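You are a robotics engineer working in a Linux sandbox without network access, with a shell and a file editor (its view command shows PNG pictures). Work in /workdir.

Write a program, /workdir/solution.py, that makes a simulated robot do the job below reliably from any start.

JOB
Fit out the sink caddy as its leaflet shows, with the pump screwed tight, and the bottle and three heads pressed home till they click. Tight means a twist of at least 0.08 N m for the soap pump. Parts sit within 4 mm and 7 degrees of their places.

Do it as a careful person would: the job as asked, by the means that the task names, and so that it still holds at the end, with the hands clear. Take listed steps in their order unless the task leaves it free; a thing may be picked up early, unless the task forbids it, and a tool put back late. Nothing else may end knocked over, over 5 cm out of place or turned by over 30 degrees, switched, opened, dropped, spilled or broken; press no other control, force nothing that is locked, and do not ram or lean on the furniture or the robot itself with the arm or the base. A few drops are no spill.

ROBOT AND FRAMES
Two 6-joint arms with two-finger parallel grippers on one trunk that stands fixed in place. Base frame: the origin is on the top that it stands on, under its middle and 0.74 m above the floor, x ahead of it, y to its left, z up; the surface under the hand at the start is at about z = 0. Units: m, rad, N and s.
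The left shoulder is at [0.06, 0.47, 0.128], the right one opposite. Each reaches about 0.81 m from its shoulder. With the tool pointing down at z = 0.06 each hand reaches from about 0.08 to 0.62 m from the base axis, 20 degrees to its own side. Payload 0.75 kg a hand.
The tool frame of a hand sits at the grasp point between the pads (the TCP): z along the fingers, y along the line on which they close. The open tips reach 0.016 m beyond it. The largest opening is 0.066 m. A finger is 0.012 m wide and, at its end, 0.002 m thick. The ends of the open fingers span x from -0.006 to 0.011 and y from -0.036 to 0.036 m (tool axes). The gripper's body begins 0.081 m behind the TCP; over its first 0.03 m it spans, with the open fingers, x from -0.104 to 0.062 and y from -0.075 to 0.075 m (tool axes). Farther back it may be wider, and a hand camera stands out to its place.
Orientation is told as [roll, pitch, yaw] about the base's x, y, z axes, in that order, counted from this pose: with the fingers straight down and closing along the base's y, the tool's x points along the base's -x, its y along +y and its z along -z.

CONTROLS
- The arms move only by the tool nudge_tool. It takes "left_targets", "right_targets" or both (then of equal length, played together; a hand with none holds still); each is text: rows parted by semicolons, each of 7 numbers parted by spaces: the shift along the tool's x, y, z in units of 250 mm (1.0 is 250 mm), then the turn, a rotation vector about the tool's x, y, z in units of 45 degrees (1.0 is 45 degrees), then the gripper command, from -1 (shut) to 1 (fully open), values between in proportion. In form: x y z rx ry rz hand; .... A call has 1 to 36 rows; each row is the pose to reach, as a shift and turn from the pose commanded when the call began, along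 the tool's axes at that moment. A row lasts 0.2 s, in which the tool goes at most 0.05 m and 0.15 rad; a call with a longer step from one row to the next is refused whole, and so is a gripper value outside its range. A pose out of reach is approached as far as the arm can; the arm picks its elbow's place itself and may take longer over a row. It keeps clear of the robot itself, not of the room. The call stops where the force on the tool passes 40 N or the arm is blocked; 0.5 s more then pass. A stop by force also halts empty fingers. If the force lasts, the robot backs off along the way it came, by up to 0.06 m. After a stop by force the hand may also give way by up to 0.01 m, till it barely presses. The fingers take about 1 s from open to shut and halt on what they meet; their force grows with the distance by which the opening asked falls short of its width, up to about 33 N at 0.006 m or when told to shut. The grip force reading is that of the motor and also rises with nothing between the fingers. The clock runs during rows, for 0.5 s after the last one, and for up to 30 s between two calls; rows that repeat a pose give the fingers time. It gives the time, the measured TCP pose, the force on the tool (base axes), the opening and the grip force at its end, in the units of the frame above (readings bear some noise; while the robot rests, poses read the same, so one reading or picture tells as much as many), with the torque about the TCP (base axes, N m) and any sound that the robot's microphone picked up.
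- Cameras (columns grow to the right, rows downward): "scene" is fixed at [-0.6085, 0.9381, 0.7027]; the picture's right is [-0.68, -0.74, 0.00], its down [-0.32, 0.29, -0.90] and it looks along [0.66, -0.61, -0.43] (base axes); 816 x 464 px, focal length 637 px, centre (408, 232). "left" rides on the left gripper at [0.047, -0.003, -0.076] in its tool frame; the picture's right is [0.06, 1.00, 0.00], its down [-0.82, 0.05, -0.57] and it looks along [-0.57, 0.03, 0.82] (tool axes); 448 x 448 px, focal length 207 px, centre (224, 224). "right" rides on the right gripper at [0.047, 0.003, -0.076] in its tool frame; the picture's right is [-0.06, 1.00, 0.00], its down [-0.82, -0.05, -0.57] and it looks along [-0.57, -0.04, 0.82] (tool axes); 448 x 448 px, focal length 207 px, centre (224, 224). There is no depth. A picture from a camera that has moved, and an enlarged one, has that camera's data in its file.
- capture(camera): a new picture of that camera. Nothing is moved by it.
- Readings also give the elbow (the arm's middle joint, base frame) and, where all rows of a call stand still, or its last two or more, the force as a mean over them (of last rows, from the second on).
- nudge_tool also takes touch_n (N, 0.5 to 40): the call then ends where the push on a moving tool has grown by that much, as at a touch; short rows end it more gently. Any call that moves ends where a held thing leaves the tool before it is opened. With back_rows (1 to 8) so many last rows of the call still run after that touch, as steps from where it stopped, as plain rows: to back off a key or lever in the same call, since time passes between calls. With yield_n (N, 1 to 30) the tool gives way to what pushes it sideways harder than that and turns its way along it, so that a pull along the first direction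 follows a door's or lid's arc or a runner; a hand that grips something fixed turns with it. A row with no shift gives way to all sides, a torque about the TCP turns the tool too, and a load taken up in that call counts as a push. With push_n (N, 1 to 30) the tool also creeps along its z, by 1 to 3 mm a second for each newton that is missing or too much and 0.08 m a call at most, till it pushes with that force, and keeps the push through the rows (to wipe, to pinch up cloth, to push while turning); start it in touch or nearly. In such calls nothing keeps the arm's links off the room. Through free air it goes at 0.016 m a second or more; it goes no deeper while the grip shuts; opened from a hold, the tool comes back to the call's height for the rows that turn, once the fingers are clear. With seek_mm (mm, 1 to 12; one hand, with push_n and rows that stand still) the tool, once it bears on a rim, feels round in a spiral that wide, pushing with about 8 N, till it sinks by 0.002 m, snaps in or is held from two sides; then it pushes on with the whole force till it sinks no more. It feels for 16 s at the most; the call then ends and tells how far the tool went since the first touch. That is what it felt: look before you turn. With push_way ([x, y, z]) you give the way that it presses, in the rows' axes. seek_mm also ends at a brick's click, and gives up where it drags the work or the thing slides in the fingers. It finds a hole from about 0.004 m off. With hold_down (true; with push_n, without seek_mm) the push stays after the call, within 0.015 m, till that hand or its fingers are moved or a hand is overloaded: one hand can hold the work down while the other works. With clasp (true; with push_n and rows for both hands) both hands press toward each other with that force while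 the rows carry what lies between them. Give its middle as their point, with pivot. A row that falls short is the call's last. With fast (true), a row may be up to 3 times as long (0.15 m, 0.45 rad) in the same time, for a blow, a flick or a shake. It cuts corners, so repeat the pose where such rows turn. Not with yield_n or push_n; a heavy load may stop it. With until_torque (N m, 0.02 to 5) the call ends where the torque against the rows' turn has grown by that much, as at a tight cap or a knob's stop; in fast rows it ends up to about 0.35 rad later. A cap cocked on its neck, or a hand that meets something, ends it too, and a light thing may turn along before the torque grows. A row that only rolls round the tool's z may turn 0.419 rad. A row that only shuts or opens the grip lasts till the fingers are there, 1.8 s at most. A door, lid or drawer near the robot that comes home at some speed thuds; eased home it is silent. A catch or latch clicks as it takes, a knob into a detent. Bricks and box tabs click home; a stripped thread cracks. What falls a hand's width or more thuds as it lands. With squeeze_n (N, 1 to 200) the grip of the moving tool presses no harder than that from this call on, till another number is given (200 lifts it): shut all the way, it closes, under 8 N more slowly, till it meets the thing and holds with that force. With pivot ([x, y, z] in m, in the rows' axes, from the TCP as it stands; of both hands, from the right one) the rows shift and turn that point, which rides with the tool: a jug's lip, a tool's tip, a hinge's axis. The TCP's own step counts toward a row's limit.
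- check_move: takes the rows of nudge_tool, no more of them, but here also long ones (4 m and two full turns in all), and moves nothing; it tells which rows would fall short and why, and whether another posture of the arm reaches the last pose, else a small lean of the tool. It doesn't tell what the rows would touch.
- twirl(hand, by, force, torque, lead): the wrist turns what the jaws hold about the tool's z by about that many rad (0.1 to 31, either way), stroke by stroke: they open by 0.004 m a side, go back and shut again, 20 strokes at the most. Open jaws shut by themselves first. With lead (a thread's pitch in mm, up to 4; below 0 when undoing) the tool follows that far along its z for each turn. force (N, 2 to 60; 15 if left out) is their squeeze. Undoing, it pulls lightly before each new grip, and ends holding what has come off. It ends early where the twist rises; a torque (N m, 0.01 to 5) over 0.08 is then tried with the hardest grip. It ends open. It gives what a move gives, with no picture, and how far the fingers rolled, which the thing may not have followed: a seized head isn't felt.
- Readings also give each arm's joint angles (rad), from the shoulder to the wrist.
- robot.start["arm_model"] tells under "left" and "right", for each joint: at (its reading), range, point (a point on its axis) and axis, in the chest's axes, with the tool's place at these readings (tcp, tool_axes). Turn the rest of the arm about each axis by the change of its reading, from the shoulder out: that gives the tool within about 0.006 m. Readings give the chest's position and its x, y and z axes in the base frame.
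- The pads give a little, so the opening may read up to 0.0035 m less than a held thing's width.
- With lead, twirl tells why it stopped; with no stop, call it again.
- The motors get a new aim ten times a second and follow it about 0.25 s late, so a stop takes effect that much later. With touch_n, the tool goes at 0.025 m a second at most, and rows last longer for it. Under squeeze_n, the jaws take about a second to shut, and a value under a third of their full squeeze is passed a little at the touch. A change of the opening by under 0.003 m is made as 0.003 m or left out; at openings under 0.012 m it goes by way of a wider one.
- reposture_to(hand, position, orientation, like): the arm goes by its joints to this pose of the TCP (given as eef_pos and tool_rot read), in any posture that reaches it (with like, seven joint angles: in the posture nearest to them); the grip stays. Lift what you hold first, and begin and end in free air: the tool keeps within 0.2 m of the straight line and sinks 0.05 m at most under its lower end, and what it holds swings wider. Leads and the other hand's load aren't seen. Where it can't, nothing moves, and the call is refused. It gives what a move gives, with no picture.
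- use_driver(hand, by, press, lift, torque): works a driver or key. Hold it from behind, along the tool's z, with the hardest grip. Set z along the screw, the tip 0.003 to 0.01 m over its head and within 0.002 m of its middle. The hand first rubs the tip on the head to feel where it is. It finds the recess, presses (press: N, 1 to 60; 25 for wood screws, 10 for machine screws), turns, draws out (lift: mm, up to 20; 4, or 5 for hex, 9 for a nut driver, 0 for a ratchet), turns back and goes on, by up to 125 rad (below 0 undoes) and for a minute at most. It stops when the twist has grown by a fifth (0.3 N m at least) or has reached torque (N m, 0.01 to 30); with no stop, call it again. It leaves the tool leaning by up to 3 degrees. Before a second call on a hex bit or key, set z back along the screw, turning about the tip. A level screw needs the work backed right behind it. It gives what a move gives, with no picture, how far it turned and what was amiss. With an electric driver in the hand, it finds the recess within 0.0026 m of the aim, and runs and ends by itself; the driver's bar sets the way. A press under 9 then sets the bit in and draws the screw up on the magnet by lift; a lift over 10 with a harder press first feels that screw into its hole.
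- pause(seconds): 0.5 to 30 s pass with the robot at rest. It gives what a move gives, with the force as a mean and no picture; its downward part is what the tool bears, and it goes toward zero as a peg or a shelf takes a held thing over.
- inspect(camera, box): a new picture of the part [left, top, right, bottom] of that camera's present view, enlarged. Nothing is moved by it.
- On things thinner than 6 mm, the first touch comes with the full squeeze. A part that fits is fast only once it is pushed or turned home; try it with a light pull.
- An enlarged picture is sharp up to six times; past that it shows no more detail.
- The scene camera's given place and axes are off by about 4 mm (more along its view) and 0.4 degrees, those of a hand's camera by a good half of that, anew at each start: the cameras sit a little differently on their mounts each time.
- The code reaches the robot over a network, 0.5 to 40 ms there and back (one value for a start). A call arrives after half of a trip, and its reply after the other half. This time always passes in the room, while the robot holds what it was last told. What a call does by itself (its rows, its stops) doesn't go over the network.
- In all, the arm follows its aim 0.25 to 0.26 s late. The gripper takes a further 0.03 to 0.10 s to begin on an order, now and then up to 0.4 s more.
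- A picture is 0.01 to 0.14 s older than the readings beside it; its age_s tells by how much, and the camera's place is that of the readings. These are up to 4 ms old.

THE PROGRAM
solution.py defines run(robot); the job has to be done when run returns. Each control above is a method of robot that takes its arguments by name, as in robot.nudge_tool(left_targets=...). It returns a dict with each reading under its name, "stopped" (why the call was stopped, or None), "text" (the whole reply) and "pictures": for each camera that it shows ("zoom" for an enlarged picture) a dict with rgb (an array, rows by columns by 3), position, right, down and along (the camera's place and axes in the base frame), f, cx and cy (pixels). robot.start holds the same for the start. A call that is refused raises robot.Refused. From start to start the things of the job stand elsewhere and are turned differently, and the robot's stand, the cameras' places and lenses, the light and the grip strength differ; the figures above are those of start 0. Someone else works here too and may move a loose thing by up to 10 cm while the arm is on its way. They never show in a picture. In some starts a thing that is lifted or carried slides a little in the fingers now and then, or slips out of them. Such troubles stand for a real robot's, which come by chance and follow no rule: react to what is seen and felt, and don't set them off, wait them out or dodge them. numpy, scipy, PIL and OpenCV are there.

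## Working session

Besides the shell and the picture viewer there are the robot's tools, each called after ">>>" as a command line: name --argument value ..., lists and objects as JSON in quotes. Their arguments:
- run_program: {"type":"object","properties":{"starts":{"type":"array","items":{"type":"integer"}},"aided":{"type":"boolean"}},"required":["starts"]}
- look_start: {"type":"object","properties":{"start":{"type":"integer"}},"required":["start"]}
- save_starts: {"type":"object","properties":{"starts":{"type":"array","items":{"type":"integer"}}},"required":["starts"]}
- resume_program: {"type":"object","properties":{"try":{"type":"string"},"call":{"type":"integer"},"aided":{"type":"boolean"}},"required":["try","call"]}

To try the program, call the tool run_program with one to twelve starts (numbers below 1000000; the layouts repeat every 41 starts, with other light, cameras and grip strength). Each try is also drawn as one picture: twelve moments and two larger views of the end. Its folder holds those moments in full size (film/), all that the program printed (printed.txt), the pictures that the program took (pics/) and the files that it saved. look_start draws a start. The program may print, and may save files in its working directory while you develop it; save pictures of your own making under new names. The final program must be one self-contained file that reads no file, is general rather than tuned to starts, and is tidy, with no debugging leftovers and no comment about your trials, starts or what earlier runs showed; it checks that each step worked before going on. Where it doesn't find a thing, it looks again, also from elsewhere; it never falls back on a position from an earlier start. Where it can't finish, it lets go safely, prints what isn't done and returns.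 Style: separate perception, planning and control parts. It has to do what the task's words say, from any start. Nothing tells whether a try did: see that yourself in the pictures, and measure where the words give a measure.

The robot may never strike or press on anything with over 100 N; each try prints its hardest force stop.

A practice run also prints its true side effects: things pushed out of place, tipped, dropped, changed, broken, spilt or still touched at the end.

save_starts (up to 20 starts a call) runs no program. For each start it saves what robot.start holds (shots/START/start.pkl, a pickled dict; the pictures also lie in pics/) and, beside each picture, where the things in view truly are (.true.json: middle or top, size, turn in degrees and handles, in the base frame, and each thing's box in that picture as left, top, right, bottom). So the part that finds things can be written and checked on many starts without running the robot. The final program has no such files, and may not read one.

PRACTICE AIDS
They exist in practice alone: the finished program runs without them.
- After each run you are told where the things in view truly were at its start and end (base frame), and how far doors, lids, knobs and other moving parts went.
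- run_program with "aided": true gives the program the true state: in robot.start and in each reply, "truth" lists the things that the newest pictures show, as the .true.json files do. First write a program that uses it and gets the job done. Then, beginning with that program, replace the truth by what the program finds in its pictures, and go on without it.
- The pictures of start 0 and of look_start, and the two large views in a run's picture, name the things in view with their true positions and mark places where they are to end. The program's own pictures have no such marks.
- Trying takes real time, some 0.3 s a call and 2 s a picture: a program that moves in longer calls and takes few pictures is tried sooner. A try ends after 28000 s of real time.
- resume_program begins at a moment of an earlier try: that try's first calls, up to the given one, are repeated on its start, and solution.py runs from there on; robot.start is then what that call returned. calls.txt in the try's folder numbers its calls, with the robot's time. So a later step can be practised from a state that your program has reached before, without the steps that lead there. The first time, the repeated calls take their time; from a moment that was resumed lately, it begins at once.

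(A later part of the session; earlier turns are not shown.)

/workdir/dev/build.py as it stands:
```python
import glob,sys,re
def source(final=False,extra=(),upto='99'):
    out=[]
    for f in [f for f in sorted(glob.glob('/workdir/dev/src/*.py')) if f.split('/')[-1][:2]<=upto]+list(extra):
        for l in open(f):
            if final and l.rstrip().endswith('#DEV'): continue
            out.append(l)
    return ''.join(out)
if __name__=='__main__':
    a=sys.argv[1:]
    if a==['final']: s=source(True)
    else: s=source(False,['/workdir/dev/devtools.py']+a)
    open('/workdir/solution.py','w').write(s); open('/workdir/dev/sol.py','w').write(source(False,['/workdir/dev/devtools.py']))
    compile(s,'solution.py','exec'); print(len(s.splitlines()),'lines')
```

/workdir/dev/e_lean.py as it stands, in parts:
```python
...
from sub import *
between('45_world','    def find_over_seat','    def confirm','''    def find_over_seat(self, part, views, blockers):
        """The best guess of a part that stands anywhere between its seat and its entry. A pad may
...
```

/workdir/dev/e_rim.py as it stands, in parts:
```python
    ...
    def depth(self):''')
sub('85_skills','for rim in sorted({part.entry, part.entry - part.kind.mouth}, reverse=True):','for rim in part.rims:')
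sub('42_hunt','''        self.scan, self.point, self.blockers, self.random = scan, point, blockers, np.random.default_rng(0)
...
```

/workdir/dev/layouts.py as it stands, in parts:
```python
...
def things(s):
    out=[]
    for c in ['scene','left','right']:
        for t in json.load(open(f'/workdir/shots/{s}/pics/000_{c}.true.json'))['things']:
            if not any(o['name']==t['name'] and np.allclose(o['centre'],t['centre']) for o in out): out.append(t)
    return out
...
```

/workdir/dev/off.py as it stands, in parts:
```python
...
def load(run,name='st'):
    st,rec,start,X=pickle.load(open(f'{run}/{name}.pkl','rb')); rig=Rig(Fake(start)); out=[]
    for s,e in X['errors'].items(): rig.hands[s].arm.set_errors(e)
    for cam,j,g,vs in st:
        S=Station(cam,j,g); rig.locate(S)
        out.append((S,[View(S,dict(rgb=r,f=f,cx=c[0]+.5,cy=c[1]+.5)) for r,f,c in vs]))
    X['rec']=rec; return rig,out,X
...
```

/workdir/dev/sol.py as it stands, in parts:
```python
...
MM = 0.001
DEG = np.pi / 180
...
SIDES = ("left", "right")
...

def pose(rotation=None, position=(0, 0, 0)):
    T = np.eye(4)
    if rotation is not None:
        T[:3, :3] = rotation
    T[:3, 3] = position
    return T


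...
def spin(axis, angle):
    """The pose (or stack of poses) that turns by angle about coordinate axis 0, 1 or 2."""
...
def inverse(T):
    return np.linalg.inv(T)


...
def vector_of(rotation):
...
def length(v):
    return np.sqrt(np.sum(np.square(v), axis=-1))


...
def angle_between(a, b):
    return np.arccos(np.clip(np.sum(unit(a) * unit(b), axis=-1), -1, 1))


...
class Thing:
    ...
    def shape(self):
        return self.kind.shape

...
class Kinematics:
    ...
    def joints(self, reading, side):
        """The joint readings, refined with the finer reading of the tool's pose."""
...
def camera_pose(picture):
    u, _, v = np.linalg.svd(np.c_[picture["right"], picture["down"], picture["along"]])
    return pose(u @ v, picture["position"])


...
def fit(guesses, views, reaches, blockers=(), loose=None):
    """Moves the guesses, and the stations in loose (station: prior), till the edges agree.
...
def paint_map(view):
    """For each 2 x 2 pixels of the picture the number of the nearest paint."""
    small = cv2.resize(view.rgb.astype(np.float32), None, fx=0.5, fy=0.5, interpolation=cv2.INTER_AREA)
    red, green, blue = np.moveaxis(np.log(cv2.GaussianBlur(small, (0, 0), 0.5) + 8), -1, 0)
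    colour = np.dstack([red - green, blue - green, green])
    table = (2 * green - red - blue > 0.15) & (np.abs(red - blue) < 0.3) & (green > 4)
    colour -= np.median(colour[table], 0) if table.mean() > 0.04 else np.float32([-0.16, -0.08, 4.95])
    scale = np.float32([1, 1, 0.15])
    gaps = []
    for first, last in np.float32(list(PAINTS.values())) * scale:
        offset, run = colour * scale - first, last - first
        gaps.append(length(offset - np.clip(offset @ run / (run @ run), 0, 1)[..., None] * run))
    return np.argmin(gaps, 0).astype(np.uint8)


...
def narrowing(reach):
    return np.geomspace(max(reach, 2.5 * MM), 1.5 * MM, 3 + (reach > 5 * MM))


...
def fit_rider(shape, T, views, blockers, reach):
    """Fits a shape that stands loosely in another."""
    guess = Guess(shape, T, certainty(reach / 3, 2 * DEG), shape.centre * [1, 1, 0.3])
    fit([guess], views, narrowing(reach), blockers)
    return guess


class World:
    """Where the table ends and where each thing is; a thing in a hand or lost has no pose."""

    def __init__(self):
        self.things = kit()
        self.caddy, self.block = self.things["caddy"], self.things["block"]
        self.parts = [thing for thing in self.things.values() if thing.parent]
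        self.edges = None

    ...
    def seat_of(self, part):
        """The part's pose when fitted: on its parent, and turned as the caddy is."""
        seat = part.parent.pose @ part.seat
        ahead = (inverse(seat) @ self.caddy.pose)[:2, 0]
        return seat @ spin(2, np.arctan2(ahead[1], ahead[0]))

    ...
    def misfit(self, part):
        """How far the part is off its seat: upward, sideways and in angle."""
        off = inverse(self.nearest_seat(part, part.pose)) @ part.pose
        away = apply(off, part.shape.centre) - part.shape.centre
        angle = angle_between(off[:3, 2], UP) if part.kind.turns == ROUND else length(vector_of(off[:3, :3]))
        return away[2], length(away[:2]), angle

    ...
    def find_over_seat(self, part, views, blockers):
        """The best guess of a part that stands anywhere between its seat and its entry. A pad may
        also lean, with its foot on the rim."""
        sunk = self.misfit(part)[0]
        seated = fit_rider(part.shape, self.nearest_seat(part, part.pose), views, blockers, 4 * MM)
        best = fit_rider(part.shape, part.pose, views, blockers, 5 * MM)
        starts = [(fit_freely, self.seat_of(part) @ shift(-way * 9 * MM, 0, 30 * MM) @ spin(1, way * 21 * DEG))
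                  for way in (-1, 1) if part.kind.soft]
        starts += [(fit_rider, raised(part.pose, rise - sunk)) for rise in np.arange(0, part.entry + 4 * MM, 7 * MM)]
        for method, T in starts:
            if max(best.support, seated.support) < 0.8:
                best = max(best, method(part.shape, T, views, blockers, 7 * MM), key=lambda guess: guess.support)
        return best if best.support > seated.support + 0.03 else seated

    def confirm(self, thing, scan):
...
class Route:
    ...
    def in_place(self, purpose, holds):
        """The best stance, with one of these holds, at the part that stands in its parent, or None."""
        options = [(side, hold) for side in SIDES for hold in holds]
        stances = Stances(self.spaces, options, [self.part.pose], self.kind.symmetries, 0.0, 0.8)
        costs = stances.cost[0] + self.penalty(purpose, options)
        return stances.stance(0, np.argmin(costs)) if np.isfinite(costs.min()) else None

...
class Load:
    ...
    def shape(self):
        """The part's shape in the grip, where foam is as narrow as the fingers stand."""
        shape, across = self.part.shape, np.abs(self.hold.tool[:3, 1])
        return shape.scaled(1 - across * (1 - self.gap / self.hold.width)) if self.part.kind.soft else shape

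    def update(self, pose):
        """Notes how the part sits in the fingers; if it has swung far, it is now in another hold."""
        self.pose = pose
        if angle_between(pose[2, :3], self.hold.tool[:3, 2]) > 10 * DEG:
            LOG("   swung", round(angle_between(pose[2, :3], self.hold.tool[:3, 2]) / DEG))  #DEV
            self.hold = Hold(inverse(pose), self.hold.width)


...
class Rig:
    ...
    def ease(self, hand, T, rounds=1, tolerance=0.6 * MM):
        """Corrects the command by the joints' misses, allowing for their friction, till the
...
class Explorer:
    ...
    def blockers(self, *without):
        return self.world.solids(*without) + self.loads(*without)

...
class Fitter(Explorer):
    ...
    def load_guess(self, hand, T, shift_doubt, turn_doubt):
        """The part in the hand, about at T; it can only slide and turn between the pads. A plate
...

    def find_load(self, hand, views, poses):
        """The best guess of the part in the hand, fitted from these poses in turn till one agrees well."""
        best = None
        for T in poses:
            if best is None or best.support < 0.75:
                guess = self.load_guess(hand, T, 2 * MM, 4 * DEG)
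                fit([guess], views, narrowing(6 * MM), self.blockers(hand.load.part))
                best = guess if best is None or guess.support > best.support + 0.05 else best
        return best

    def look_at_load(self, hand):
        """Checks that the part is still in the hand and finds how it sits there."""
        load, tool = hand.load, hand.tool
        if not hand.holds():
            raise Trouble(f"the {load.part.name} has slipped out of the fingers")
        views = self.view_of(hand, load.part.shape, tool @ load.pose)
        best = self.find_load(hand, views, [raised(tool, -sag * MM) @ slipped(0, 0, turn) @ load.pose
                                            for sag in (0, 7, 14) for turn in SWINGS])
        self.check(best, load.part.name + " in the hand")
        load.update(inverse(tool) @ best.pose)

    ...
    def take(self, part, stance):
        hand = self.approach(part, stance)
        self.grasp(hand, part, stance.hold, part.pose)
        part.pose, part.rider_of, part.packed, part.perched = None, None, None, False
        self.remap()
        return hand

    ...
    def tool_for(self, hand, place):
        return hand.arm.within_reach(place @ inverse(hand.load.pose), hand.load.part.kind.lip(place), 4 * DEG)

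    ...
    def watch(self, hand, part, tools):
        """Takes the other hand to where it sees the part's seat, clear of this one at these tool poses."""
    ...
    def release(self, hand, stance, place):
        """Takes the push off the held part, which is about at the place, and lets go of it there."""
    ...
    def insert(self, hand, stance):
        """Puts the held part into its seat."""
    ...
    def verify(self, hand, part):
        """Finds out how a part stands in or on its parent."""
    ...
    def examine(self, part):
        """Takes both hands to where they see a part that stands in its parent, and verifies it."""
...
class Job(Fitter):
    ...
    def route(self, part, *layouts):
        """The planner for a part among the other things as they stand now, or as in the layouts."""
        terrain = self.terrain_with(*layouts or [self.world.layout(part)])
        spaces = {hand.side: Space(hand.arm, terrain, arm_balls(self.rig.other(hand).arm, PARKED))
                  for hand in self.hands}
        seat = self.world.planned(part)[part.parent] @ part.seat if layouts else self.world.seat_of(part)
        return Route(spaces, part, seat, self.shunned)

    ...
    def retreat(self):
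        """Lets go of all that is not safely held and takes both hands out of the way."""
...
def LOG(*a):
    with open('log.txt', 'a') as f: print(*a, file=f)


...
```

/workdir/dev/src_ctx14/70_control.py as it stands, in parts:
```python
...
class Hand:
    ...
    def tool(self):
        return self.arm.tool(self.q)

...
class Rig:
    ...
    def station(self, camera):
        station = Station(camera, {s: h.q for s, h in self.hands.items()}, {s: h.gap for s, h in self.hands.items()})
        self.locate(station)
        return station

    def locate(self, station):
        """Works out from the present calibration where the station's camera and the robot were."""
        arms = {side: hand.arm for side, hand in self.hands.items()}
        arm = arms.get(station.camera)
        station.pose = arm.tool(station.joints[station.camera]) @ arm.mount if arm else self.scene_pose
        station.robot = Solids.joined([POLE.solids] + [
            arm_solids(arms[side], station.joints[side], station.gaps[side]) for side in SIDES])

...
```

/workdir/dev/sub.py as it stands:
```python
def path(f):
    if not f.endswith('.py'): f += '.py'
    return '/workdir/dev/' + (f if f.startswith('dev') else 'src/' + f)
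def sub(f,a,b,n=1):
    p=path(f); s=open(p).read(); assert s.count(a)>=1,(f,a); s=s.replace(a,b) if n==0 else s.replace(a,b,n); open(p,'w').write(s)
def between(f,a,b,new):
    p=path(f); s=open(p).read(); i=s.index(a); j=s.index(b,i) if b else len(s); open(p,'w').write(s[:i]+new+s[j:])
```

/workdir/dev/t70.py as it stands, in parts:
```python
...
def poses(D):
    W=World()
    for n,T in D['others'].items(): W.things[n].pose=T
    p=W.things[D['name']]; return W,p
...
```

View /workdir/dev/m.png

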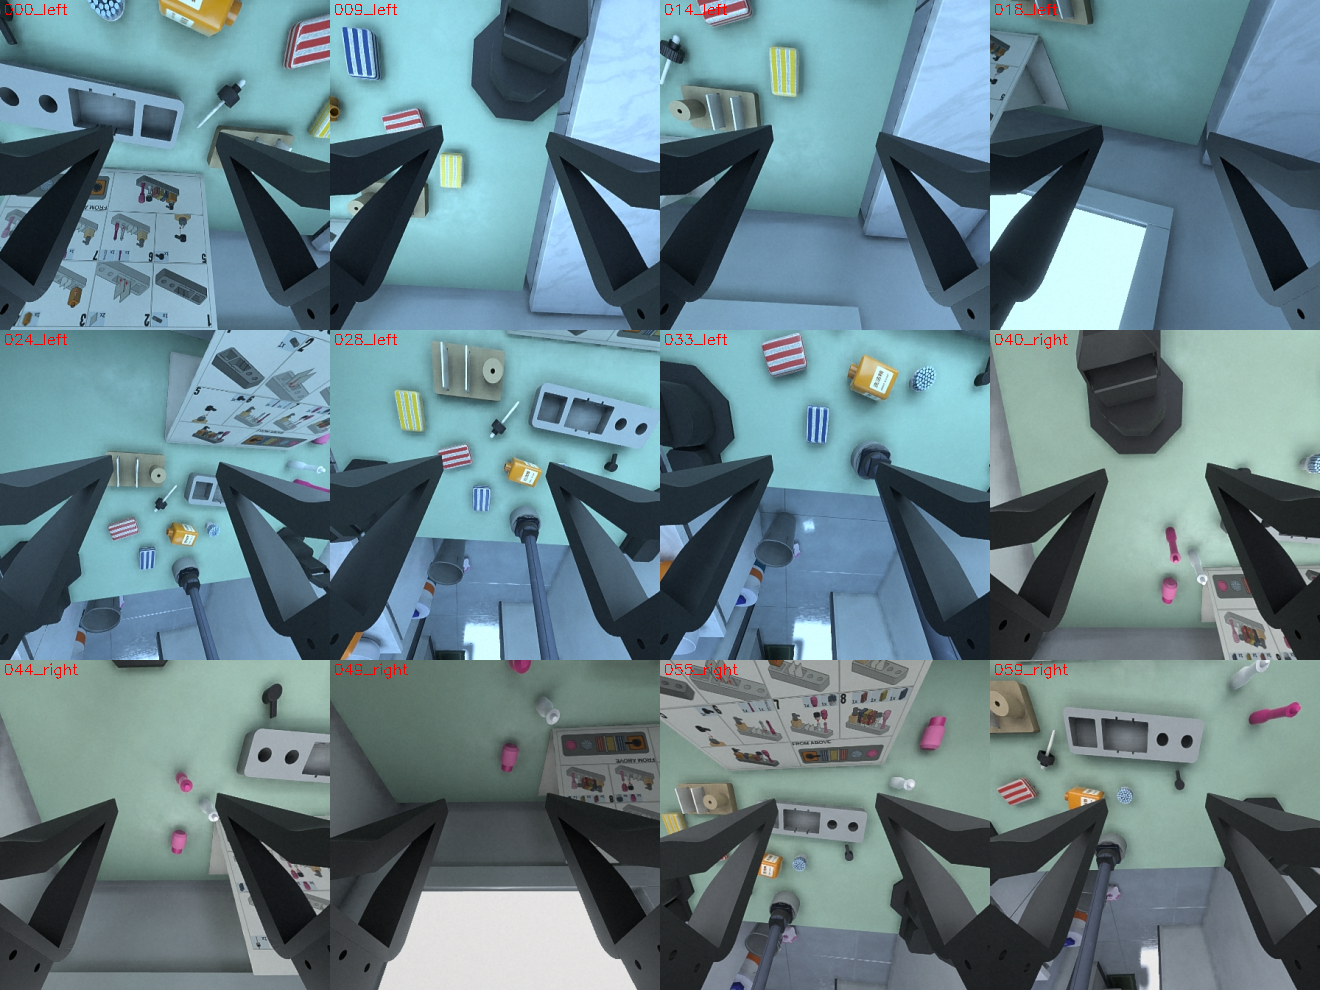

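```bash
cd /workdir; cat > dev/t84.py <<'E'
import glob,cv2,json,numpy as np,os
np.set_printoptions(precision=2,suppress=True,linewidth=200)
seen={}
for f in glob.glob('/workdir/runs/*/pics/000_left.png')+glob.glob('/workdir/shots/*/pics/*left.png'):
    s=f.split('/')[3].split('start')[-1]
    if s in seen or '08' in f.split('/')[3][:3] and 0: continue
    out=[]
    for c in ('left','right'):
        im=cv2.imread(f.replace('left',c))[...,::-1].astype('f4'); L=np.log(cv2.blur(im,(5,5))+8)[:150].reshape(-1,3)
        u,v=L[:,0]-L[:,2],2*L[:,1]-L[:,0]-L[:,2]; k=(v>0.13)&(L[:,1]>3.7)&(v<0.6)
        out.append([np.median(u[k]),np.median(v[k]),np.median(L[k,1]),k.mean()])
    seen[s]=out
A=np.array(list(seen.values())); print(len(A)); B=A.reshape(-1,4)
print(np.nanpercentile(B,[0,1,5,25,50,75,95,99,100],axis=0))
for s,o in seen.items():
    if max(abs(o[0][0]+.05),abs(o[1][0]+.05))>0.17: print(s,np.array(o).ravel())
E
python3 dev/t84.py; cat dev/src/30_vision.py | sed -n 1,80p; grep -n "paint_map\|PAINTS" dev/src/*.py
```

```text
100
[[-0.41  0.14  4.83  0.49]
 [-0.21  0.17  4.87  0.51]
 [-0.16  0.18  4.93  0.55]
 [-0.12  0.2   5.05  0.65]
 [-0.09  0.22  5.12  0.74]
 [-0.05  0.24  5.21  0.82]
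 [-0.02  0.26  5.31  0.9 ]
 [ 0.02  0.28  5.36  0.93]
 [ 0.08  0.32  5.39  0.94]]
277 [-0.41  0.32  5.2   0.78 -0.11  0.24  5.12  0.77]
83 [-0.03  0.23  5.05  0.81 -0.23  0.29  4.92  0.67]


# ======================================================================================
# Perception: pictures, edges and the fitting of shapes
# ======================================================================================

@dataclass(eq=False)
class Station:
    """A camera standing still, with the state of the robot at that time."""
    camera: str
    joints: dict
    gaps: dict
    pose: np.ndarray = None
    robot: Solids = None


class View:
    """One picture, plain or enlarged, from a station."""

    def __init__(self, station, picture):
        self.station = station
        self.rgb = np.ascontiguousarray(picture["rgb"][..., :3])
        self.focal = picture["f"]
        self.centre = np.array([picture["cx"], picture["cy"]]) - 0.5
        self.size = np.array(self.rgb.shape[1::-1])

    @property
    def eye(self):
        return self.station.pose[:3, 3]

    def project(self, points, camera=None):
        """Pixel places and depths of points in the base frame."""
        camera = self.station.pose if camera is None else camera
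        local = (points - camera[:3, 3]) @ camera[:3, :3]
        depth = np.maximum(local[..., 2], 1e-4)
        return self.centre + self.focal * local[..., :2] / depth[..., None], depth

    def rays(self, pixels):
        local = np.c_[(pixels - self.centre) / self.focal, np.ones(len(pixels))]
        return local @ self.station.pose[:3, :3].T

    def holds(self, pixels, border=3):
        return np.all((pixels >= border) & (pixels <= self.size - 1 - border), axis=-1)

    def shows(self, points, blockers=()):
        """Which points are in the picture and hidden neither by the robot nor by the blockers."""
        seen = self.holds(self.project(points)[0])
        for solids in (self.station.robot, *blockers):
            seen[seen] = ~solids.hide(points[seen], self.eye)
        return seen

    def pixel_size(self, point):
        return self.project(point)[1] / self.focal

    def contrast(self, blur, gaps=0):
        """Brightness and two colour differences, smoothed, with dark gaps up to this wide (px) filled."""
        mix = np.array([[0.3, 0.45, 0.25], [0.9, -0.9, 0], [-0.35, -0.35, 0.7]], np.float32)
        brush = cv2.getStructuringElement(cv2.MORPH_ELLIPSE, (int(gaps) | 1,) * 2)
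        filled = cv2.morphologyEx(self.rgb, cv2.MORPH_CLOSE, brush)
        return cv2.GaussianBlur(cv2.transform(filled.astype(np.float32), mix), (0, 0), blur)


def lookup(image, pixels, border=cv2.BORDER_CONSTANT):
    """The image's values at pixel places of any array shape."""
    places = pixels.astype(np.float32).reshape(-1, pixels.shape[-2], 2)
    values = [cv2.remap(image, places[i:i + 30000], None, cv2.INTER_LINEAR, borderMode=border)
              for i in range(0, len(places), 30000)]
    return np.concatenate(values).reshape(pixels.shape[:-1] + image.shape[2:])


def edges_near(view, pixels, normals, reach, rough):
    """Up to three edges across each pixel within reach (px): their offsets and merits. Dents of
    the size rough (px) in them are passed over."""
    step = np.maximum(0.5, reach / 14)
    typical = float(np.median(step))
    stride = max(1.0, typical, rough)
    across = np.arange(-16, 17) * step[:, None]
    sideways = normals[:, None, ::-1] * [-1, 1] * (np.arange(-2, 3) * stride)[:, None]
    places = pixels[:, None, None] + sideways[:, :, None] + (across[..., None] * normals[:, None])[:, None]
    patch = lookup(view.contrast(0.7 * stride, min(4 * rough, 50)), places, cv2.BORDER_REPLICATE)
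dev/src/40_detection.py:8:PAINTS = {"table": ((0, 0, -0.5), (0, 0, 0.4)), "white": ((0.12, 0.1, -0.45), (0.12, 0.1, 0.7)),
dev/src/40_detection.py:13:TABLE, EXPLAINED = 0, len(PAINTS)
dev/src/40_detection.py:16:def paint_map(view):
dev/src/40_detection.py:25:    for first, last in np.float32(list(PAINTS.values())) * scale:
dev/src/40_detection.py:35:    merits = np.full((len(shape.pieces), len(PAINTS) + 1), -0.5)
dev/src/40_detection.py:39:            merit[list(PAINTS).index(name)] = 0.5 if rank else 1
dev/src/40_detection.py:47:        self.paints = {view: paint_map(view) for view in views}
dev/src/40_detection.py:123:        paint = list(PAINTS).index(thing.paints[piece % len(thing.paints)].split()[0])
dev/src/42_hunt.py:37:        images = [cv2.dilate(merits[paint_map(view)], np.ones((3, 3))).repeat(2, 0).repeat(2, 1) for view in self.views]
```

>>> save_starts --starts '[1000,1001,1002,1003,1004,1005,1006,1007,1008,1009,1010,1011,1012,1013,1014,1015,1016,1017,1018,1019]'

```text
shots/1000: start.pkl, pics/000_scene.true.json, pics/000_right.true.json, pics/000_left.true.json
shots/1001: start.pkl, pics/000_scene.true.json, pics/000_right.true.json, pics/000_left.true.json
shots/1002: start.pkl, pics/000_scene.true.json, pics/000_right.true.json, pics/000_left.true.json
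shots/1003: start.pkl, pics/000_scene.true.json, pics/000_right.true.json, pics/000_left.true.json
shots/1004: start.pkl, pics/000_scene.true.json, pics/000_right.true.json, pics/000_left.true.json
shots/1005: start.pkl, pics/000_scene.true.json, pics/000_right.true.json, pics/000_left.true.json
shots/1006: start.pkl, pics/000_scene.true.json, pics/000_right.true.json, pics/000_left.true.json
shots/1007: start.pkl, pics/000_scene.true.json, pics/000_right.true.json, pics/000_left.true.json
shots/1008: start.pkl, pics/000_scene.true.json, pics/000_right.true.json, pics/000_left.true.json
shots/1009: start.pkl, pics/000_scene.true.json, pics/000_right.true.json, pics/000_left.true.json
shots/1010: start.pkl, pics/000_scene.true.json, pics/000_right.true.json, pics/000_left.true.json
shots/1011: start.pkl, pics/000_scene.true.json, pics/000_right.true.json, pics/000_left.true.json
shots/1012: start.pkl, pics/000_scene.true.json, pics/000_right.true.json, pics/000_left.true.json
shots/1013: start.pkl, pics/000_scene.true.json, pics/000_right.true.json, pics/000_left.true.json
shots/1014: start.pkl, pics/000_scene.true.json, pics/000_right.true.json, pics/000_left.true.json
shots/1015: start.pkl, pics/000_scene.true.json, pics/000_right.true.json, pics/000_left.true.json
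shots/1016: start.pkl, pics/000_scene.true.json, pics/000_right.true.json, pics/000_left.true.json
shots/1017: start.pkl, pics/000_scene.true.json, pics/000_right.true.json, pics/000_left.true.json
shots/1018: start.pkl, pics/000_scene.true.json, pics/000_right.true.json, pics/000_left.true.json
shots/1019: start.pkl, pics/000_scene.true.json, pics/000_right.true.json, pics/000_left.true.json
```

```bash
cd /workdir; ls shots/1000 shots/1000/pics; df -h /workdir | tail -1; du -sh runs shots
```

```text
shots/1000:
pics
start.pkl

shots/1000/pics:
000_left.json
000_left.png
000_left.true.json
000_right.json
000_right.png
000_right.true.json
000_scene.json
000_scene.png
000_scene.true.json
/dev/vda        252G   38G   44G  47% /
37G	runs
226M	shots
```

>>> save_starts --starts '[1020,1021,1022,1023,1024,1025,1026,1027,1028,1029,1030,1031,1032,1033,1034,1035,1036,1037,1038,1039]'

```text
shots/1020: start.pkl, pics/000_scene.true.json, pics/000_right.true.json, pics/000_left.true.json
shots/1021: start.pkl, pics/000_scene.true.json, pics/000_right.true.json, pics/000_left.true.json
shots/1022: start.pkl, pics/000_scene.true.json, pics/000_right.true.json, pics/000_left.true.json
shots/1023: start.pkl, pics/000_scene.true.json, pics/000_right.true.json, pics/000_left.true.json
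shots/1024: start.pkl, pics/000_scene.true.json, pics/000_right.true.json, pics/000_left.true.json
shots/1025: start.pkl, pics/000_scene.true.json, pics/000_right.true.json, pics/000_left.true.json
shots/1026: start.pkl, pics/000_scene.true.json, pics/000_right.true.json, pics/000_left.true.json
shots/1027: start.pkl, pics/000_scene.true.json, pics/000_right.true.json, pics/000_left.true.json
shots/1028: start.pkl, pics/000_scene.true.json, pics/000_right.true.json, pics/000_left.true.json
shots/1029: start.pkl, pics/000_scene.true.json, pics/000_right.true.json, pics/000_left.true.json
shots/1030: start.pkl, pics/000_scene.true.json, pics/000_right.true.json, pics/000_left.true.json
shots/1031: start.pkl, pics/000_scene.true.json, pics/000_right.true.json, pics/000_left.true.json
shots/1032: start.pkl, pics/000_scene.true.json, pics/000_right.true.json, pics/000_left.true.json
shots/1033: start.pkl, pics/000_scene.true.json, pics/000_right.true.json, pics/000_left.true.json
shots/1034: start.pkl, pics/000_scene.true.json, pics/000_right.true.json, pics/000_left.true.json
shots/1035: start.pkl, pics/000_scene.true.json, pics/000_right.true.json, pics/000_left.true.json
shots/1036: start.pkl, pics/000_scene.true.json, pics/000_right.true.json, pics/000_left.true.json
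shots/1037: start.pkl, pics/000_scene.true.json, pics/000_right.true.json, pics/000_left.true.json
shots/1038: start.pkl, pics/000_scene.true.json, pics/000_right.true.json, pics/000_left.true.json
shots/1039: start.pkl, pics/000_scene.true.json, pics/000_right.true.json, pics/000_left.true.json
```

>>> save_starts --starts '[1040,1041,1042,1043,1044,1045,1046,1047,1048,1049,1050,1051,1052,1053,1054,1055,1056,1057,1058,1059]'

```text
shots/1040: start.pkl, pics/000_scene.true.json, pics/000_right.true.json, pics/000_left.true.json
shots/1041: start.pkl, pics/000_scene.true.json, pics/000_right.true.json, pics/000_left.true.json
shots/1042: start.pkl, pics/000_scene.true.json, pics/000_right.true.json, pics/000_left.true.json
shots/1043: start.pkl, pics/000_scene.true.json, pics/000_right.true.json, pics/000_left.true.json
shots/1044: start.pkl, pics/000_scene.true.json, pics/000_right.true.json, pics/000_left.true.json
shots/1045: start.pkl, pics/000_scene.true.json, pics/000_right.true.json, pics/000_left.true.json
shots/1046: start.pkl, pics/000_scene.true.json, pics/000_right.true.json, pics/000_left.true.json
shots/1047: start.pkl, pics/000_scene.true.json, pics/000_right.true.json, pics/000_left.true.json
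shots/1048: start.pkl, pics/000_scene.true.json, pics/000_right.true.json, pics/000_left.true.json
shots/1049: start.pkl, pics/000_scene.true.json, pics/000_right.true.json, pics/000_left.true.json
shots/1050: start.pkl, pics/000_scene.true.json, pics/000_right.true.json, pics/000_left.true.json
shots/1051: start.pkl, pics/000_scene.true.json, pics/000_right.true.json, pics/000_left.true.json
shots/1052: start.pkl, pics/000_scene.true.json, pics/000_right.true.json, pics/000_left.true.json
shots/1053: start.pkl, pics/000_scene.true.json, pics/000_right.true.json, pics/000_left.true.json
shots/1054: start.pkl, pics/000_scene.true.json, pics/000_right.true.json, pics/000_left.true.json
shots/1055: start.pkl, pics/000_scene.true.json, pics/000_right.true.json, pics/000_left.true.json
shots/1056: start.pkl, pics/000_scene.true.json, pics/000_right.true.json, pics/000_left.true.json
shots/1057: start.pkl, pics/000_scene.true.json, pics/000_right.true.json, pics/000_left.true.json
shots/1058: start.pkl, pics/000_scene.true.json, pics/000_right.true.json, pics/000_left.true.json
shots/1059: start.pkl, pics/000_scene.true.json, pics/000_right.true.json, pics/000_left.true.json
```

>>> save_starts --starts '[1060,1061,1062,1063,1064,1065,1066,1067,1068,1069,1070,1071,1072,1073,1074,1075,1076,1077,1078,1079]'

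```text
shots/1060: start.pkl, pics/000_scene.true.json, pics/000_right.true.json, pics/000_left.true.json
shots/1061: start.pkl, pics/000_scene.true.json, pics/000_right.true.json, pics/000_left.true.json
shots/1062: start.pkl, pics/000_scene.true.json, pics/000_right.true.json, pics/000_left.true.json
shots/1063: start.pkl, pics/000_scene.true.json, pics/000_right.true.json, pics/000_left.true.json
shots/1064: start.pkl, pics/000_scene.true.json, pics/000_right.true.json, pics/000_left.true.json
shots/1065: start.pkl, pics/000_scene.true.json, pics/000_right.true.json, pics/000_left.true.json
shots/1066: start.pkl, pics/000_scene.true.json, pics/000_right.true.json, pics/000_left.true.json
shots/1067: start.pkl, pics/000_scene.true.json, pics/000_right.true.json, pics/000_left.true.json
shots/1068: start.pkl, pics/000_scene.true.json, pics/000_right.true.json, pics/000_left.true.json
shots/1069: start.pkl, pics/000_scene.true.json, pics/000_right.true.json, pics/000_left.true.json
shots/1070: start.pkl, pics/000_scene.true.json, pics/000_right.true.json, pics/000_left.true.json
shots/1071: start.pkl, pics/000_scene.true.json, pics/000_right.true.json, pics/000_left.true.json
shots/1072: start.pkl, pics/000_scene.true.json, pics/000_right.true.json, pics/000_left.true.json
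shots/1073: start.pkl, pics/000_scene.true.json, pics/000_right.true.json, pics/000_left.true.json
shots/1074: start.pkl, pics/000_scene.true.json, pics/000_right.true.json, pics/000_left.true.json
shots/1075: start.pkl, pics/000_scene.true.json, pics/000_right.true.json, pics/000_left.true.json
shots/1076: start.pkl, pics/000_scene.true.json, pics/000_right.true.json, pics/000_left.true.json
shots/1077: start.pkl, pics/000_scene.true.json, pics/000_right.true.json, pics/000_left.true.json
shots/1078: start.pkl, pics/000_scene.true.json, pics/000_right.true.json, pics/000_left.true.json
shots/1079: start.pkl, pics/000_scene.true.json, pics/000_right.true.json, pics/000_left.true.json
```

```bash
cd /workdir; cat > dev/t84.py <<'E'
import glob,cv2,json,numpy as np,os
np.set_printoptions(precision=2,suppress=True,linewidth=200)
seen={}
for f in glob.glob('/workdir/runs/*/pics/000_left.png')+glob.glob('/workdir/shots/*/pics/*left.png'):
    s=f.split('/')[3].split('start')[-1]
    for c in ('left','right','scene'):
        if (s,c) in seen: continue
        raw=cv2.imread(f.replace('left',c))[...,::-1].astype('f4'); J=json.load(open(f.replace('left',c).replace('.png','.json')))
        P=np.mgrid[0.06:0.5:0.004,-0.35:0.35:0.004,0:1].reshape(3,-1).T-J['position']; d=P@J['along']; u=J['cx']+J['f']*(P@J['right'])/d; v=J['cy']+J['f']*(P@J['down'])/d
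        k=(d>0)&(u>2)&(v>2)&(u<raw.shape[1]-2)&(v<(raw.shape[0]-2 if c=='scene' else 170)); u,v=u[k].astype(int),v[k].astype(int)
        L=np.log(cv2.blur(raw,(5,5))+8)[v,u]; a,b=L[:,0]-L[:,2],2*L[:,1]-L[:,0]-L[:,2]; k=L[:,1]>np.percentile(L[:,1],30)
        m=np.array([np.median(a[k]),np.median(b[k])]); k&=np.hypot(a-m[0],b-m[1])<0.05
        g=raw[...,1]; noise=np.median(np.abs(g-cv2.blur(g,(5,5)))[v,u][k]) if k.any() else 0
        sharp=np.percentile(np.abs(cv2.Laplacian(cv2.GaussianBlur(g,(0,0),.6),-1)),99.5)/np.percentile(np.abs(cv2.Laplacian(cv2.GaussianBlur(g,(0,0),2),-1)),99.5)
        seen[s,c]=[*m,np.median(L[k,1]),noise,sharp,k.mean()]
for cs in (('left','right'),('scene',)):
    B=np.array([v for (s,c),v in seen.items() if c in cs]); print(cs,len(B)); print(np.nanpercentile(B,[0,1,5,25,50,75,95,99,100],axis=0))
    m=np.nanmedian(B,0); sd=np.nanmedian(np.abs(B-m),0)*1.48
    for (s,c),o in seen.items():
        if c in cs and (np.abs(o-m)/sd)[:5].max()>3.3: print(s,c,np.array(o))
E
python3 dev/t84.py
```

```text
('left', 'right') 360
[[-0.4   0.14  4.84  0.48  3.35  0.33]
 [-0.2   0.15  4.87  0.48  3.45  0.37]
 [-0.16  0.17  4.97  0.52  3.68  0.41]
 [-0.11  0.19  5.08  0.64  4.84  0.48]
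 [-0.08  0.21  5.15  0.88  5.93  0.53]
 [-0.04  0.23  5.22  1.2   7.1   0.59]
 [ 0.01  0.25  5.34  1.6   9.24  0.67]
 [ 0.04  0.27  5.41  1.68 10.11  0.7 ]
 [ 0.08  0.32  5.47  1.8  10.65  0.7 ]]
277 left [-0.4   0.32  5.24  1.16  7.69  0.49]
('scene',) 180
[[-0.35  0.08  4.07  0.52  5.29  0.03]
 [-0.21  0.14  4.45  0.56  5.3   0.16]
 [-0.16  0.17  4.76  0.64  5.65  0.38]
 [-0.11  0.19  4.95  0.84  6.61  0.46]
 [-0.08  0.21  5.02  1.16  7.77  0.53]
 [-0.05  0.23  5.1   1.52  9.42  0.58]
 [ 0.    0.25  5.21  1.8  10.56  0.62]
 [ 0.03  0.27  5.33  2.12 10.93  0.62]
 [ 0.08  0.29  5.34  5.28 11.08  0.63]]
17 scene [-0.07  0.08  4.07  1.16  5.3   0.11]
221 scene [-0.31  0.2   5.13  1.2   9.95  0.4 ]
78 scene [-0.08  0.26  4.34  0.64  8.84  0.5 ]
83 scene [0.08 0.22 4.89 1.52 6.8  0.62]
1035 scene [-0.35  0.27  5.23  0.76  7.09  0.56]
1042 scene [ 0.    0.14  4.48  5.28 10.65  0.03]
```

```bash
cd /workdir; grep -n "scene" dev/src/*.py | cut -c1-170; cat dev/src/35_calibration.py | sed -n 1,112p; sed -n 80,196p dev/src/30_vision.py
```

```text
dev/src/70_control.py:74:        self.scene_pose = camera_pose(robot.start["pictures"]["scene"])
dev/src/70_control.py:210:        station.pose = arm.tool(station.joints[station.camera]) @ arm.mount if arm else self.scene_pose


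# ======================================================================================
# Perception: finding the caddy and calibrating the arms on it
# ======================================================================================

FIXED = certainty(1e-6, 1e-6)


def grain_of(image, blur):
    """Direction of the edges as (cos, sin) of its double angle, spread over blur pixels."""
    gx, gy = (cv2.Sobel(image, -1, *d, scale=1 / 8) for d in ((1, 0), (0, 1)))
    xx, yy, xy = (cv2.transform(a * b, np.ones((1, 3))) for a, b in ((gx, gx), (gy, gy), (gx, gy)))
    power = xx + yy
    scale = 1 / (0.3 * power + 0.7 * cv2.dilate(power, np.ones((3, 3))) + 3)
    return cv2.GaussianBlur(np.dstack([(yy - xx) * scale, -2 * xy * scale]), (0, 0), blur) * min(max(blur, 1), 3)


def match_caddy(view, centre, span, yaws):
    """The best fit of the caddy's top in a plan view made from the picture: merit and pose."""
    cell, half = 3 * MM, 54
    x, y = (centre[i] + cell * np.arange(-int(span[i] / cell) - half, int(span[i] / cell) + half + 1) for i in (0, 1))
    pixels, depth = view.project(np.stack(np.broadcast_arrays(x, y[:, None], RIM), -1))
    plan = lookup(view.contrast(0.7), pixels, cv2.BORDER_REPLICATE)
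    grain = grain_of(plan, 1.6) * (view.holds(pixels) & (depth > 0.05))[..., None].astype(np.float32)
    points, ways = CADDY.outline(np.eye(4), UP, cell)
    points, ways = points[points[:, 2] > RIM / 2], ways[points[:, 2] > RIM / 2]
    weights = np.where(np.abs(points[:, 1]) < 40 * MM, 1.0, 0.5)
    best = (0.0, None)
    for yaw in yaws:
        columns, rows = np.round(apply(spin(2, yaw), points)[:, :2] / cell + half).astype(int).T
        angle = 2 * (np.arctan2(ways[:, 1], ways[:, 0]) + yaw)
        template = np.zeros((2 * half + 1, 2 * half + 1, 2), np.float32)
        np.add.at(template, (rows, columns), np.c_[np.cos(angle), np.sin(angle)] * weights[:, None] / weights.sum())
        _, merit, _, (i, j) = cv2.minMaxLoc(cv2.matchTemplate(np.clip(grain, -0.5, 0.5), template, cv2.TM_CCORR))
        if merit > best[0]:
            best = (merit, shift(x[i + half], y[j + half]) @ spin(2, yaw))
    return best


@dataclass
class Sighting:
    """Where a hand camera stood in the caddy's frame at these joint readings. weight turns a
    miss (in the camera's axes) into standard deviations."""
    side: str
    q: np.ndarray
    camera: np.ndarray
    weight: np.ndarray


def sight_caddy(views, caddy, reaches):
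    """Fits the camera of these views to the caddy; None if the edges do not agree."""
    station = views[0].station
    told = station.pose
    guess = Guess(CADDY, caddy, FIXED)
    slack = (reaches[0] / (12 * MM)) ** 1.6
    information = fit([guess], views, reaches, loose={station: certainty(20 * MM * slack, 4 * DEG * slack)})[station]
    camera, station.pose = station.pose, told
    if guess.support < 0.62 or guess.seen < 0.7:
        return None
    axes = np.kron(np.eye(2), camera[:3, :3])
    doubt = np.linalg.inv(axes.T @ information @ axes + np.eye(6)) + np.linalg.inv(certainty(0.25 * MM, 0.05 * DEG))
    return Sighting(station.camera, station.joints[station.camera], inverse(caddy) @ camera,
                    np.linalg.inv(np.linalg.cholesky(doubt)))


def find_caddy(overviews):
    """The caddy's pose according to the overview that shows it best, or None."""
    matches = [(*match_caddy(views[0], (0.3, 0), (0.24, 0.38), np.arange(72) * 5 * DEG), views) for views in overviews]
    for merit, caddy, views in sorted(matches, key=lambda match: -match[0])[:5]:
        sighting = sight_caddy(views, caddy, np.array([12, 8, 5, 3, 2]) * MM) if merit > 0.1 else None
        if sighting:
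            return caddy
    return None


def locate_on_caddy(views, caddy, trusted):
    """A sighting from these views; the caddy is searched for unless the camera's pose is trusted."""
    sighting = sight_caddy(views, caddy, np.array([6, 4, 2.5, 1.5]) * MM) if trusted else None
    if sighting is None:
        yaws = np.arctan2(caddy[1, 0], caddy[0, 0]) + np.arange(-4, 5) * 2.5 * DEG
        merit, near = match_caddy(views[0], caddy[:2, 3], (0.08, 0.08), yaws)
        if merit > 0.1:
            sighting = sight_caddy(views, near, np.array([12, 8, 5, 3, 2, 1.5]) * MM)
    return sighting


def calibrate(arms, sightings, caddy):
    """Sets the errors of both arms so that they explain the sightings. Returns the caddy's pose
    and each sighting's miss in standard deviations."""
    expected = np.tile([5 * MM] * 3 + [0.01] * 3 + [0.03] * 6 + [2 * MM] * 3 + [0.005] * 3, 2)
    told = {side: [s for s in sightings if s.side == side] for side in SIDES}

    def misses(values):
        found = []
        placed = nudged(caddy, np.array([values[36], values[37], 0, 0, 0, values[38]]))
        for side, errors in zip(SIDES, values[:36].reshape(2, 18)):
            arms[side].set_errors(errors)
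            if told[side]:
                cameras = arms[side].tool(np.array([s.q for s in told[side]])) @ arms[side].mount
                gaps = inverse(cameras) @ placed @ np.array([s.camera for s in told[side]])
                twists = np.c_[gaps[:, :3, 3], gaps[:, 2, 1], gaps[:, 0, 2], gaps[:, 1, 0]]
                found += [s.weight @ twist for s, twist in zip(told[side], twists)]
        return placed, np.array(found)

    def cost(values):
        found = misses(values)[1]
        return np.r_[(found / (1 + np.sum(found ** 2, 1, keepdims=True) / 40) ** 0.4).ravel(), values[:36] / expected]

    start = np.r_[arms["left"].errors, arms["right"].errors, 0, 0, 0]
    placed, found = misses(least_squares(cost, start, x_scale=0.01, max_nfev=25).x)
    return placed, length(found)
    patch = lookup(view.contrast(0.7 * stride, min(4 * rough, 50)), places, cv2.BORDER_REPLICATE)
    profile = patch.mean(1)
    slope = length(profile[:, 2:] - profile[:, :-2]) / (2 * step[:, None])
    skew = length(patch[:, 3:].mean(1) - patch[:, :2].mean(1))[:, 1:-1] / (3 * stride)
    before, here, after = slope[:, :-2], slope[:, 1:-1], slope[:, 2:]
    strength = np.where((here > before) & (here >= after), (here - 1.5 * skew[:, 1:-1]) * stride, 0)
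    best = np.argsort(-strength, 1)[:, :3]
    before, here, after, strength = (np.take_along_axis(a, best, 1) for a in (before, here, after, strength))
    peak = 0.5 * (before - after) / np.minimum(before - 2 * here + after, -1e-6)
    strength = np.maximum(strength - 0.8, 0)
    merit = strength / (0.5 * strength + 0.5 * strength[:, :1] + 2.0)
    return (best - 14 + np.clip(peak, -0.5, 0.5)) * step[:, None], merit


def certainty(shift_doubt, turn_doubt, axes=np.eye(3)):
    """The information matrix of a pose with these standard deviations along and about axes."""
    frame = np.kron(np.eye(2), axes)
    doubts = np.r_[np.ones(3) * shift_doubt, np.ones(3) * turn_doubt]
    return frame @ np.diag(doubts ** -2.0) @ frame.T


def on_table(shift_doubt, turn_doubt):
    return certainty((shift_doubt, shift_doubt, 0.02 * MM), (1e-4, 1e-4, turn_doubt))


@dataclass(eq=False)
class Guess:
    """A shape's pose while it is being fitted. prior tells how sure the first pose is, for
    shifts of the pivot (own frame) and turns about it. Fitting fills in the rest."""
    shape: Shape
    pose: np.ndarray
    prior: np.ndarray
    pivot: np.ndarray = None
    support: float = 0.0
    seen: float = 0.0

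    def __post_init__(self):
        self.pivot = self.shape.centre if self.pivot is None else np.asarray(self.pivot, float)
        self.first = self.frame  #DEV

    @property
    def frame(self):
        return self.pose @ shift(*self.pivot)


class Match:
    """The smooth or the bristly edges of one guess in one view, each with the picture's edges near it."""

    def __init__(self, guess, view, blockers, reach, bristly):
        self.guess, self.view = guess, view
        self.spacing = max(2 * MM, 3 * view.pixel_size(guess.frame[:3, 3]), guess.shape.radius / 45)
        points, ways = guess.shape.outline(guess.pose, view.eye, self.spacing)
        seen = view.shows(apply(guess.pose, points), blockers) & ((points[:, 2] > guess.shape.bristles) == bristly)
        self.points, ways = points[seen], ways[seen]
        if len(self.points):
            self.pixels, depth = view.project(apply(guess.pose, self.points))
            ahead = view.project(apply(guess.pose, self.points + 1e-4 * ways))[0]
            self.normals = unit(ahead - self.pixels)[:, ::-1] * [-1, 1]
            self.scale = depth / view.focal
            self.offsets, self.merits = edges_near(view, self.pixels, self.normals, reach / self.scale,
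                                                   bristly * MM / np.median(self.scale))

    def pull(self, width):
        """Per sample: the miss (m), how well it is matched, its standard deviation, the point
        and the direction in which moving the point changes the miss."""
        camera = self.view.station.pose
        points = apply(self.guess.pose, self.points)
        pixels = self.view.project(points)[0]
        misses = (self.offsets - np.sum((pixels - self.pixels) * self.normals, 1)[:, None]) \
            * self.scale[:, None]
        noise = np.hypot(0.45 * self.scale, 0.25 * MM)
        weights = self.merits * np.exp(-0.5 * (misses / np.maximum(width, 1.2 * noise)[:, None]) ** 2)
        total = weights.sum(1)
        depthwise = -np.sum(self.normals * (pixels - self.view.centre), 1) / self.view.focal
        return (np.sum(weights * misses, 1) / (total + 1e-9), total / (total + 0.12),
                np.maximum(noise, width), points, np.c_[self.normals, depthwise] @ camera[:3, :3].T)


def fit(guesses, views, reaches, blockers=(), loose=None):
    """Moves the guesses, and the stations in loose (station: prior), till the edges agree.
    Each of the reaches is one round with edges sought that far. Returns, per loose station,
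    the information that the pictures gave about it."""
    loose = loose or {}
    for g in guesses: g.views = views  #DEV
    slots = {item: slice(6 * i, 6 * i + 6) for i, item in enumerate([*guesses, *loose])}
    priors = {**{g: g.prior for g in guesses}, **loose}
    frame = lambda item: item.pose if item in loose else item.frame
    origins = {item: frame(item) for item in slots}
    for reach in reaches:
        solids = {g: g.shape.solids.placed(g.pose, 0.7 * MM) for g in guesses}
        matches = [Match(g, view, [*blockers, *(solids[o] for o in guesses if o is not g)], reach, bristly)
                   for g in guesses for view in views for bristly in {False, g.shape.bristles < np.inf}]
        matches = [m for m in matches if len(m.points)]
        for width in reach * np.array([0.5, 0.4, 0.3, 0.25, 0.2]):
            evidence, push = np.zeros((6 * len(slots),) * 2), np.zeros(6 * len(slots))
            for match in matches:
                miss, matched, noise, points, ways = match.pull(width)
                J = np.zeros((len(miss), len(push)))
                for item, sign in ((match.guess, 1), (match.view.station, -1)):
                    if item in slots:
                        J[:, slots[item]] = sign * np.c_[ways, np.cross(points - frame(item)[:3, 3], ways)]
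                weighted = J.T * (0.3 * matched / noise ** 2)
                evidence += weighted @ J
                push += weighted @ miss
            total = evidence.copy()
            for item, slot in slots.items():
                total[slot, slot] += priors[item]
                push[slot] -= priors[item] @ twist_between(origins[item], frame(item))
            step = np.linalg.solve(total, push)
            for item, slot in slots.items():
                moved = nudged(frame(item), step[slot])
                item.pose = moved if item in loose else moved @ shift(*-item.pivot)
    for g in guesses:
        marks = [(m.pull(0.5 * MM)[1], m.spacing) for m in matches if m.guess is g]
        g.seen = sum(len(a) * spacing for a, spacing in marks)
        g.support = sum(np.sum(a > 0.5) * spacing for a, spacing in marks) / max(g.seen, 1e-9)
    return {station: evidence[slots[station], slots[station]] for station in loose}
```

```bash
cd /workdir; python3 - <<'E'
import sys; sys.path.insert(0,'dev')
from sub import *
between('40_detection','def paint_map(view):','    scale = np.float32([1, 1, 0.15])','''def colours_of(rgb):
    """log(R/G), log(B/G) and log(G) for each 2 x 2 pixels."""
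    small = cv2.resize(rgb[..., :3].astype(np.float32), None, fx=0.5, fy=0.5, interpolation=cv2.INTER_AREA)
    red, green, blue = np.moveaxis(np.log(cv2.GaussianBlur(small, (0, 0), 0.5) + 8), -1, 0)
    return np.dstack([red - green, blue - green, green])


def table_colour(rgb):
    """The table as this hand camera shows it: the commonest colour above the fingers at the start."""
    colours = colours_of(rgb[:len(rgb) // 3]).reshape(-1, 3)[::17]
    alike = length(colours[:, None, :2] - colours[:, :2]) < 0.04
    return np.median(colours[alike[np.argmax(alike.sum(1))]], 0)


def paint_map(view):
    """For each 2 x 2 pixels of the picture the number of the nearest paint."""
    colour = colours_of(view.rgb) - view.station.table
    red, blue, green = np.moveaxis(colour, -1, 0)
    table = (red + blue < 0.08) & (np.abs(red - blue) < 0.2) & (green > -1.1)
    colour -= np.median(colour[table], 0) if table.mean() > 0.04 else np.float32([0, 0, -0.2])
''')
sub('30_vision','''    """A camera standing still, with the state of the robot at that time."""''','''    """A hand's camera standing still, with the state of the robot at that time and the colour in
    which it shows the table."""''')
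sub('30_vision','''    robot: Solids = None
''','''    robot: Solids = None
    table: np.ndarray = None
''')
sub('70_control','''        self.scene_pose = camera_pose(robot.start["pictures"]["scene"])
''','''        self.table_colours = {side: table_colour(robot.start["pictures"][side]["rgb"]) for side in SIDES}
''')
sub('70_control','''        arm = arms.get(station.camera)
        station.pose = arm.tool(station.joints[station.camera]) @ arm.mount if arm else self.scene_pose
''','''        side = station.camera
        if side == "scene": return setattr(station, "pose", camera_pose(self.robot.start["pictures"]["scene"]))  #DEV
        station.pose = arms[side].tool(station.joints[side]) @ arms[side].mount
        station.table = self.table_colours[side]
''')
E
sed -n '/def locate/,/def picture/p' dev/src/70_control.py; python3 dev/build.py; cd dev; python3 t80.py ../runs/081_start*  2>&1 | cut -c1-200
```

```text
    def locate(self, station):
        """Works out from the present calibration where the station's camera and the robot were."""
        arms = {side: hand.arm for side, hand in self.hands.items()}
        side = station.camera
        if side == "scene": return setattr(station, "pose", camera_pose(self.robot.start["pictures"]["scene"]))  #DEV
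        station.pose = arms[side].tool(station.joints[side]) @ arms[side].mount
        station.table = self.table_colours[side]
        station.robot = Solids.joined([POLE.solids] + [
            arm_solids(arms[side], station.joints[side], station.gaps[side]) for side in SIDES])

    def picture(self, station, box=None):
3289 lines
../runs/081_start247 
../runs/081_start253 
../runs/081_start260 
../runs/081_start262 
../runs/081_start263 
../runs/081_start269 
../runs/081_start270 
../runs/081_start277 
../runs/081_start281 
../runs/081_start282 
../runs/081_start286 
../runs/081_start314 
```

```bash
cd /workdir; python3 - <<'E'
import sys; sys.path.insert(0,'dev')
from sub import *
sub('45_world','''class World:''','''def best_twist(kind, guess, refit_from):
    """What looks different all round, like the pump head with its spout, may have turned about its
    axis while most of its edges still agree: the best of the guess and of those turned thus."""
    turns = (-50, -36, -24, -12, 12, 24, 36, 50) if kind.turns == 1 else ()
    best = max((refit_from(guess.pose @ spin(2, turn * DEG)) for turn in turns), key=lambda g: g.support, default=guess)
    return best if best.support > guess.support + 0.04 else guess


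class World:''')
sub('45_world','''        return best if best.support > seated.support + 0.03 else seated
''','''        best = best if best.support > seated.support + 0.03 else seated
        return best_twist(part.kind, best, lambda T: fit_rider(part.shape, T, views, blockers, 4 * MM))
''')
between('85_skills','    def find_load(self','    def look_at_load','''    def fit_load(self, hand, views, T):
        guess = self.load_guess(hand, T, 2 * MM, 4 * DEG)
        fit([guess], views, narrowing(6 * MM), self.blockers(hand.load.part))
        return guess

    def find_load(self, hand, views, poses):
        """The best guess of the part in the hand, fitted from these poses in turn till one agrees well."""
        best = self.fit_load(hand, views, poses[0])
        for T in poses[1:]:
            if best.support < 0.75:
                best = max(best, self.fit_load(hand, views, T), key=lambda guess: guess.support + 0.05 * (guess is best))
        return best_twist(hand.load.part.kind, best, lambda T: self.fit_load(hand, views, T))

''')
sub('70_control','''        if angle_between(pose[2, :3], self.hold.tool[:3, 2]) > 10 * DEG:
            LOG("   swung", round(angle_between(pose[2, :3], self.hold.tool[:3, 2]) / DEG))  #DEV
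''','''        if length(vector_of((pose @ self.hold.tool)[:3, :3])) > 10 * DEG:
            LOG("   swung", vector_of((pose @ self.hold.tool)[:3, :3]) / DEG)  #DEV
''')
E
cat > dev/x15.py <<'E'


class Probe(Job):
    def work(s):
        part = s.world.things['pump head']; s.examine(part); LOG('yaw', s.world.misfit(part))
        for k in range(2):
            stance = s.route(part).in_place('reseat', part.kind.holds)
            goal = s.world.seat_of(part)
            hand = s.take(part, stance); part.rider_of = part.parent
            now = hand.tool @ hand.load.pose; off = inverse(now) @ goal; ang = np.arctan2(off[1, 0], off[0, 0]); LOG('turn by', ang / DEG)
            for share in (0.25, 0.5, 0.75, 1, 1):
                s.rig.ease(hand, s.tool_for(hand, now @ spin(2, ang * share)), 2)
                o = inverse(now) @ hand.tool @ hand.load.pose; LOG('  ', np.arctan2(o[1, 0], o[0, 0]) / DEG, o[:3, 3] * 1e3, hand.torque, hand.force)
            s.release(hand, stance, now @ spin(2, ang))
            s.watch(hand, part, [hand.tool]); s.verify(hand, part)
            if s.world.misfit(part)[2] < 3 * DEG: break
        s.retreat()


Job = Probe
E
python3 dev/build.py dev/x15.py; echo runs/081_start286/cp_436.pkl > dev/resume.txt
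```

```text
3321 lines
```

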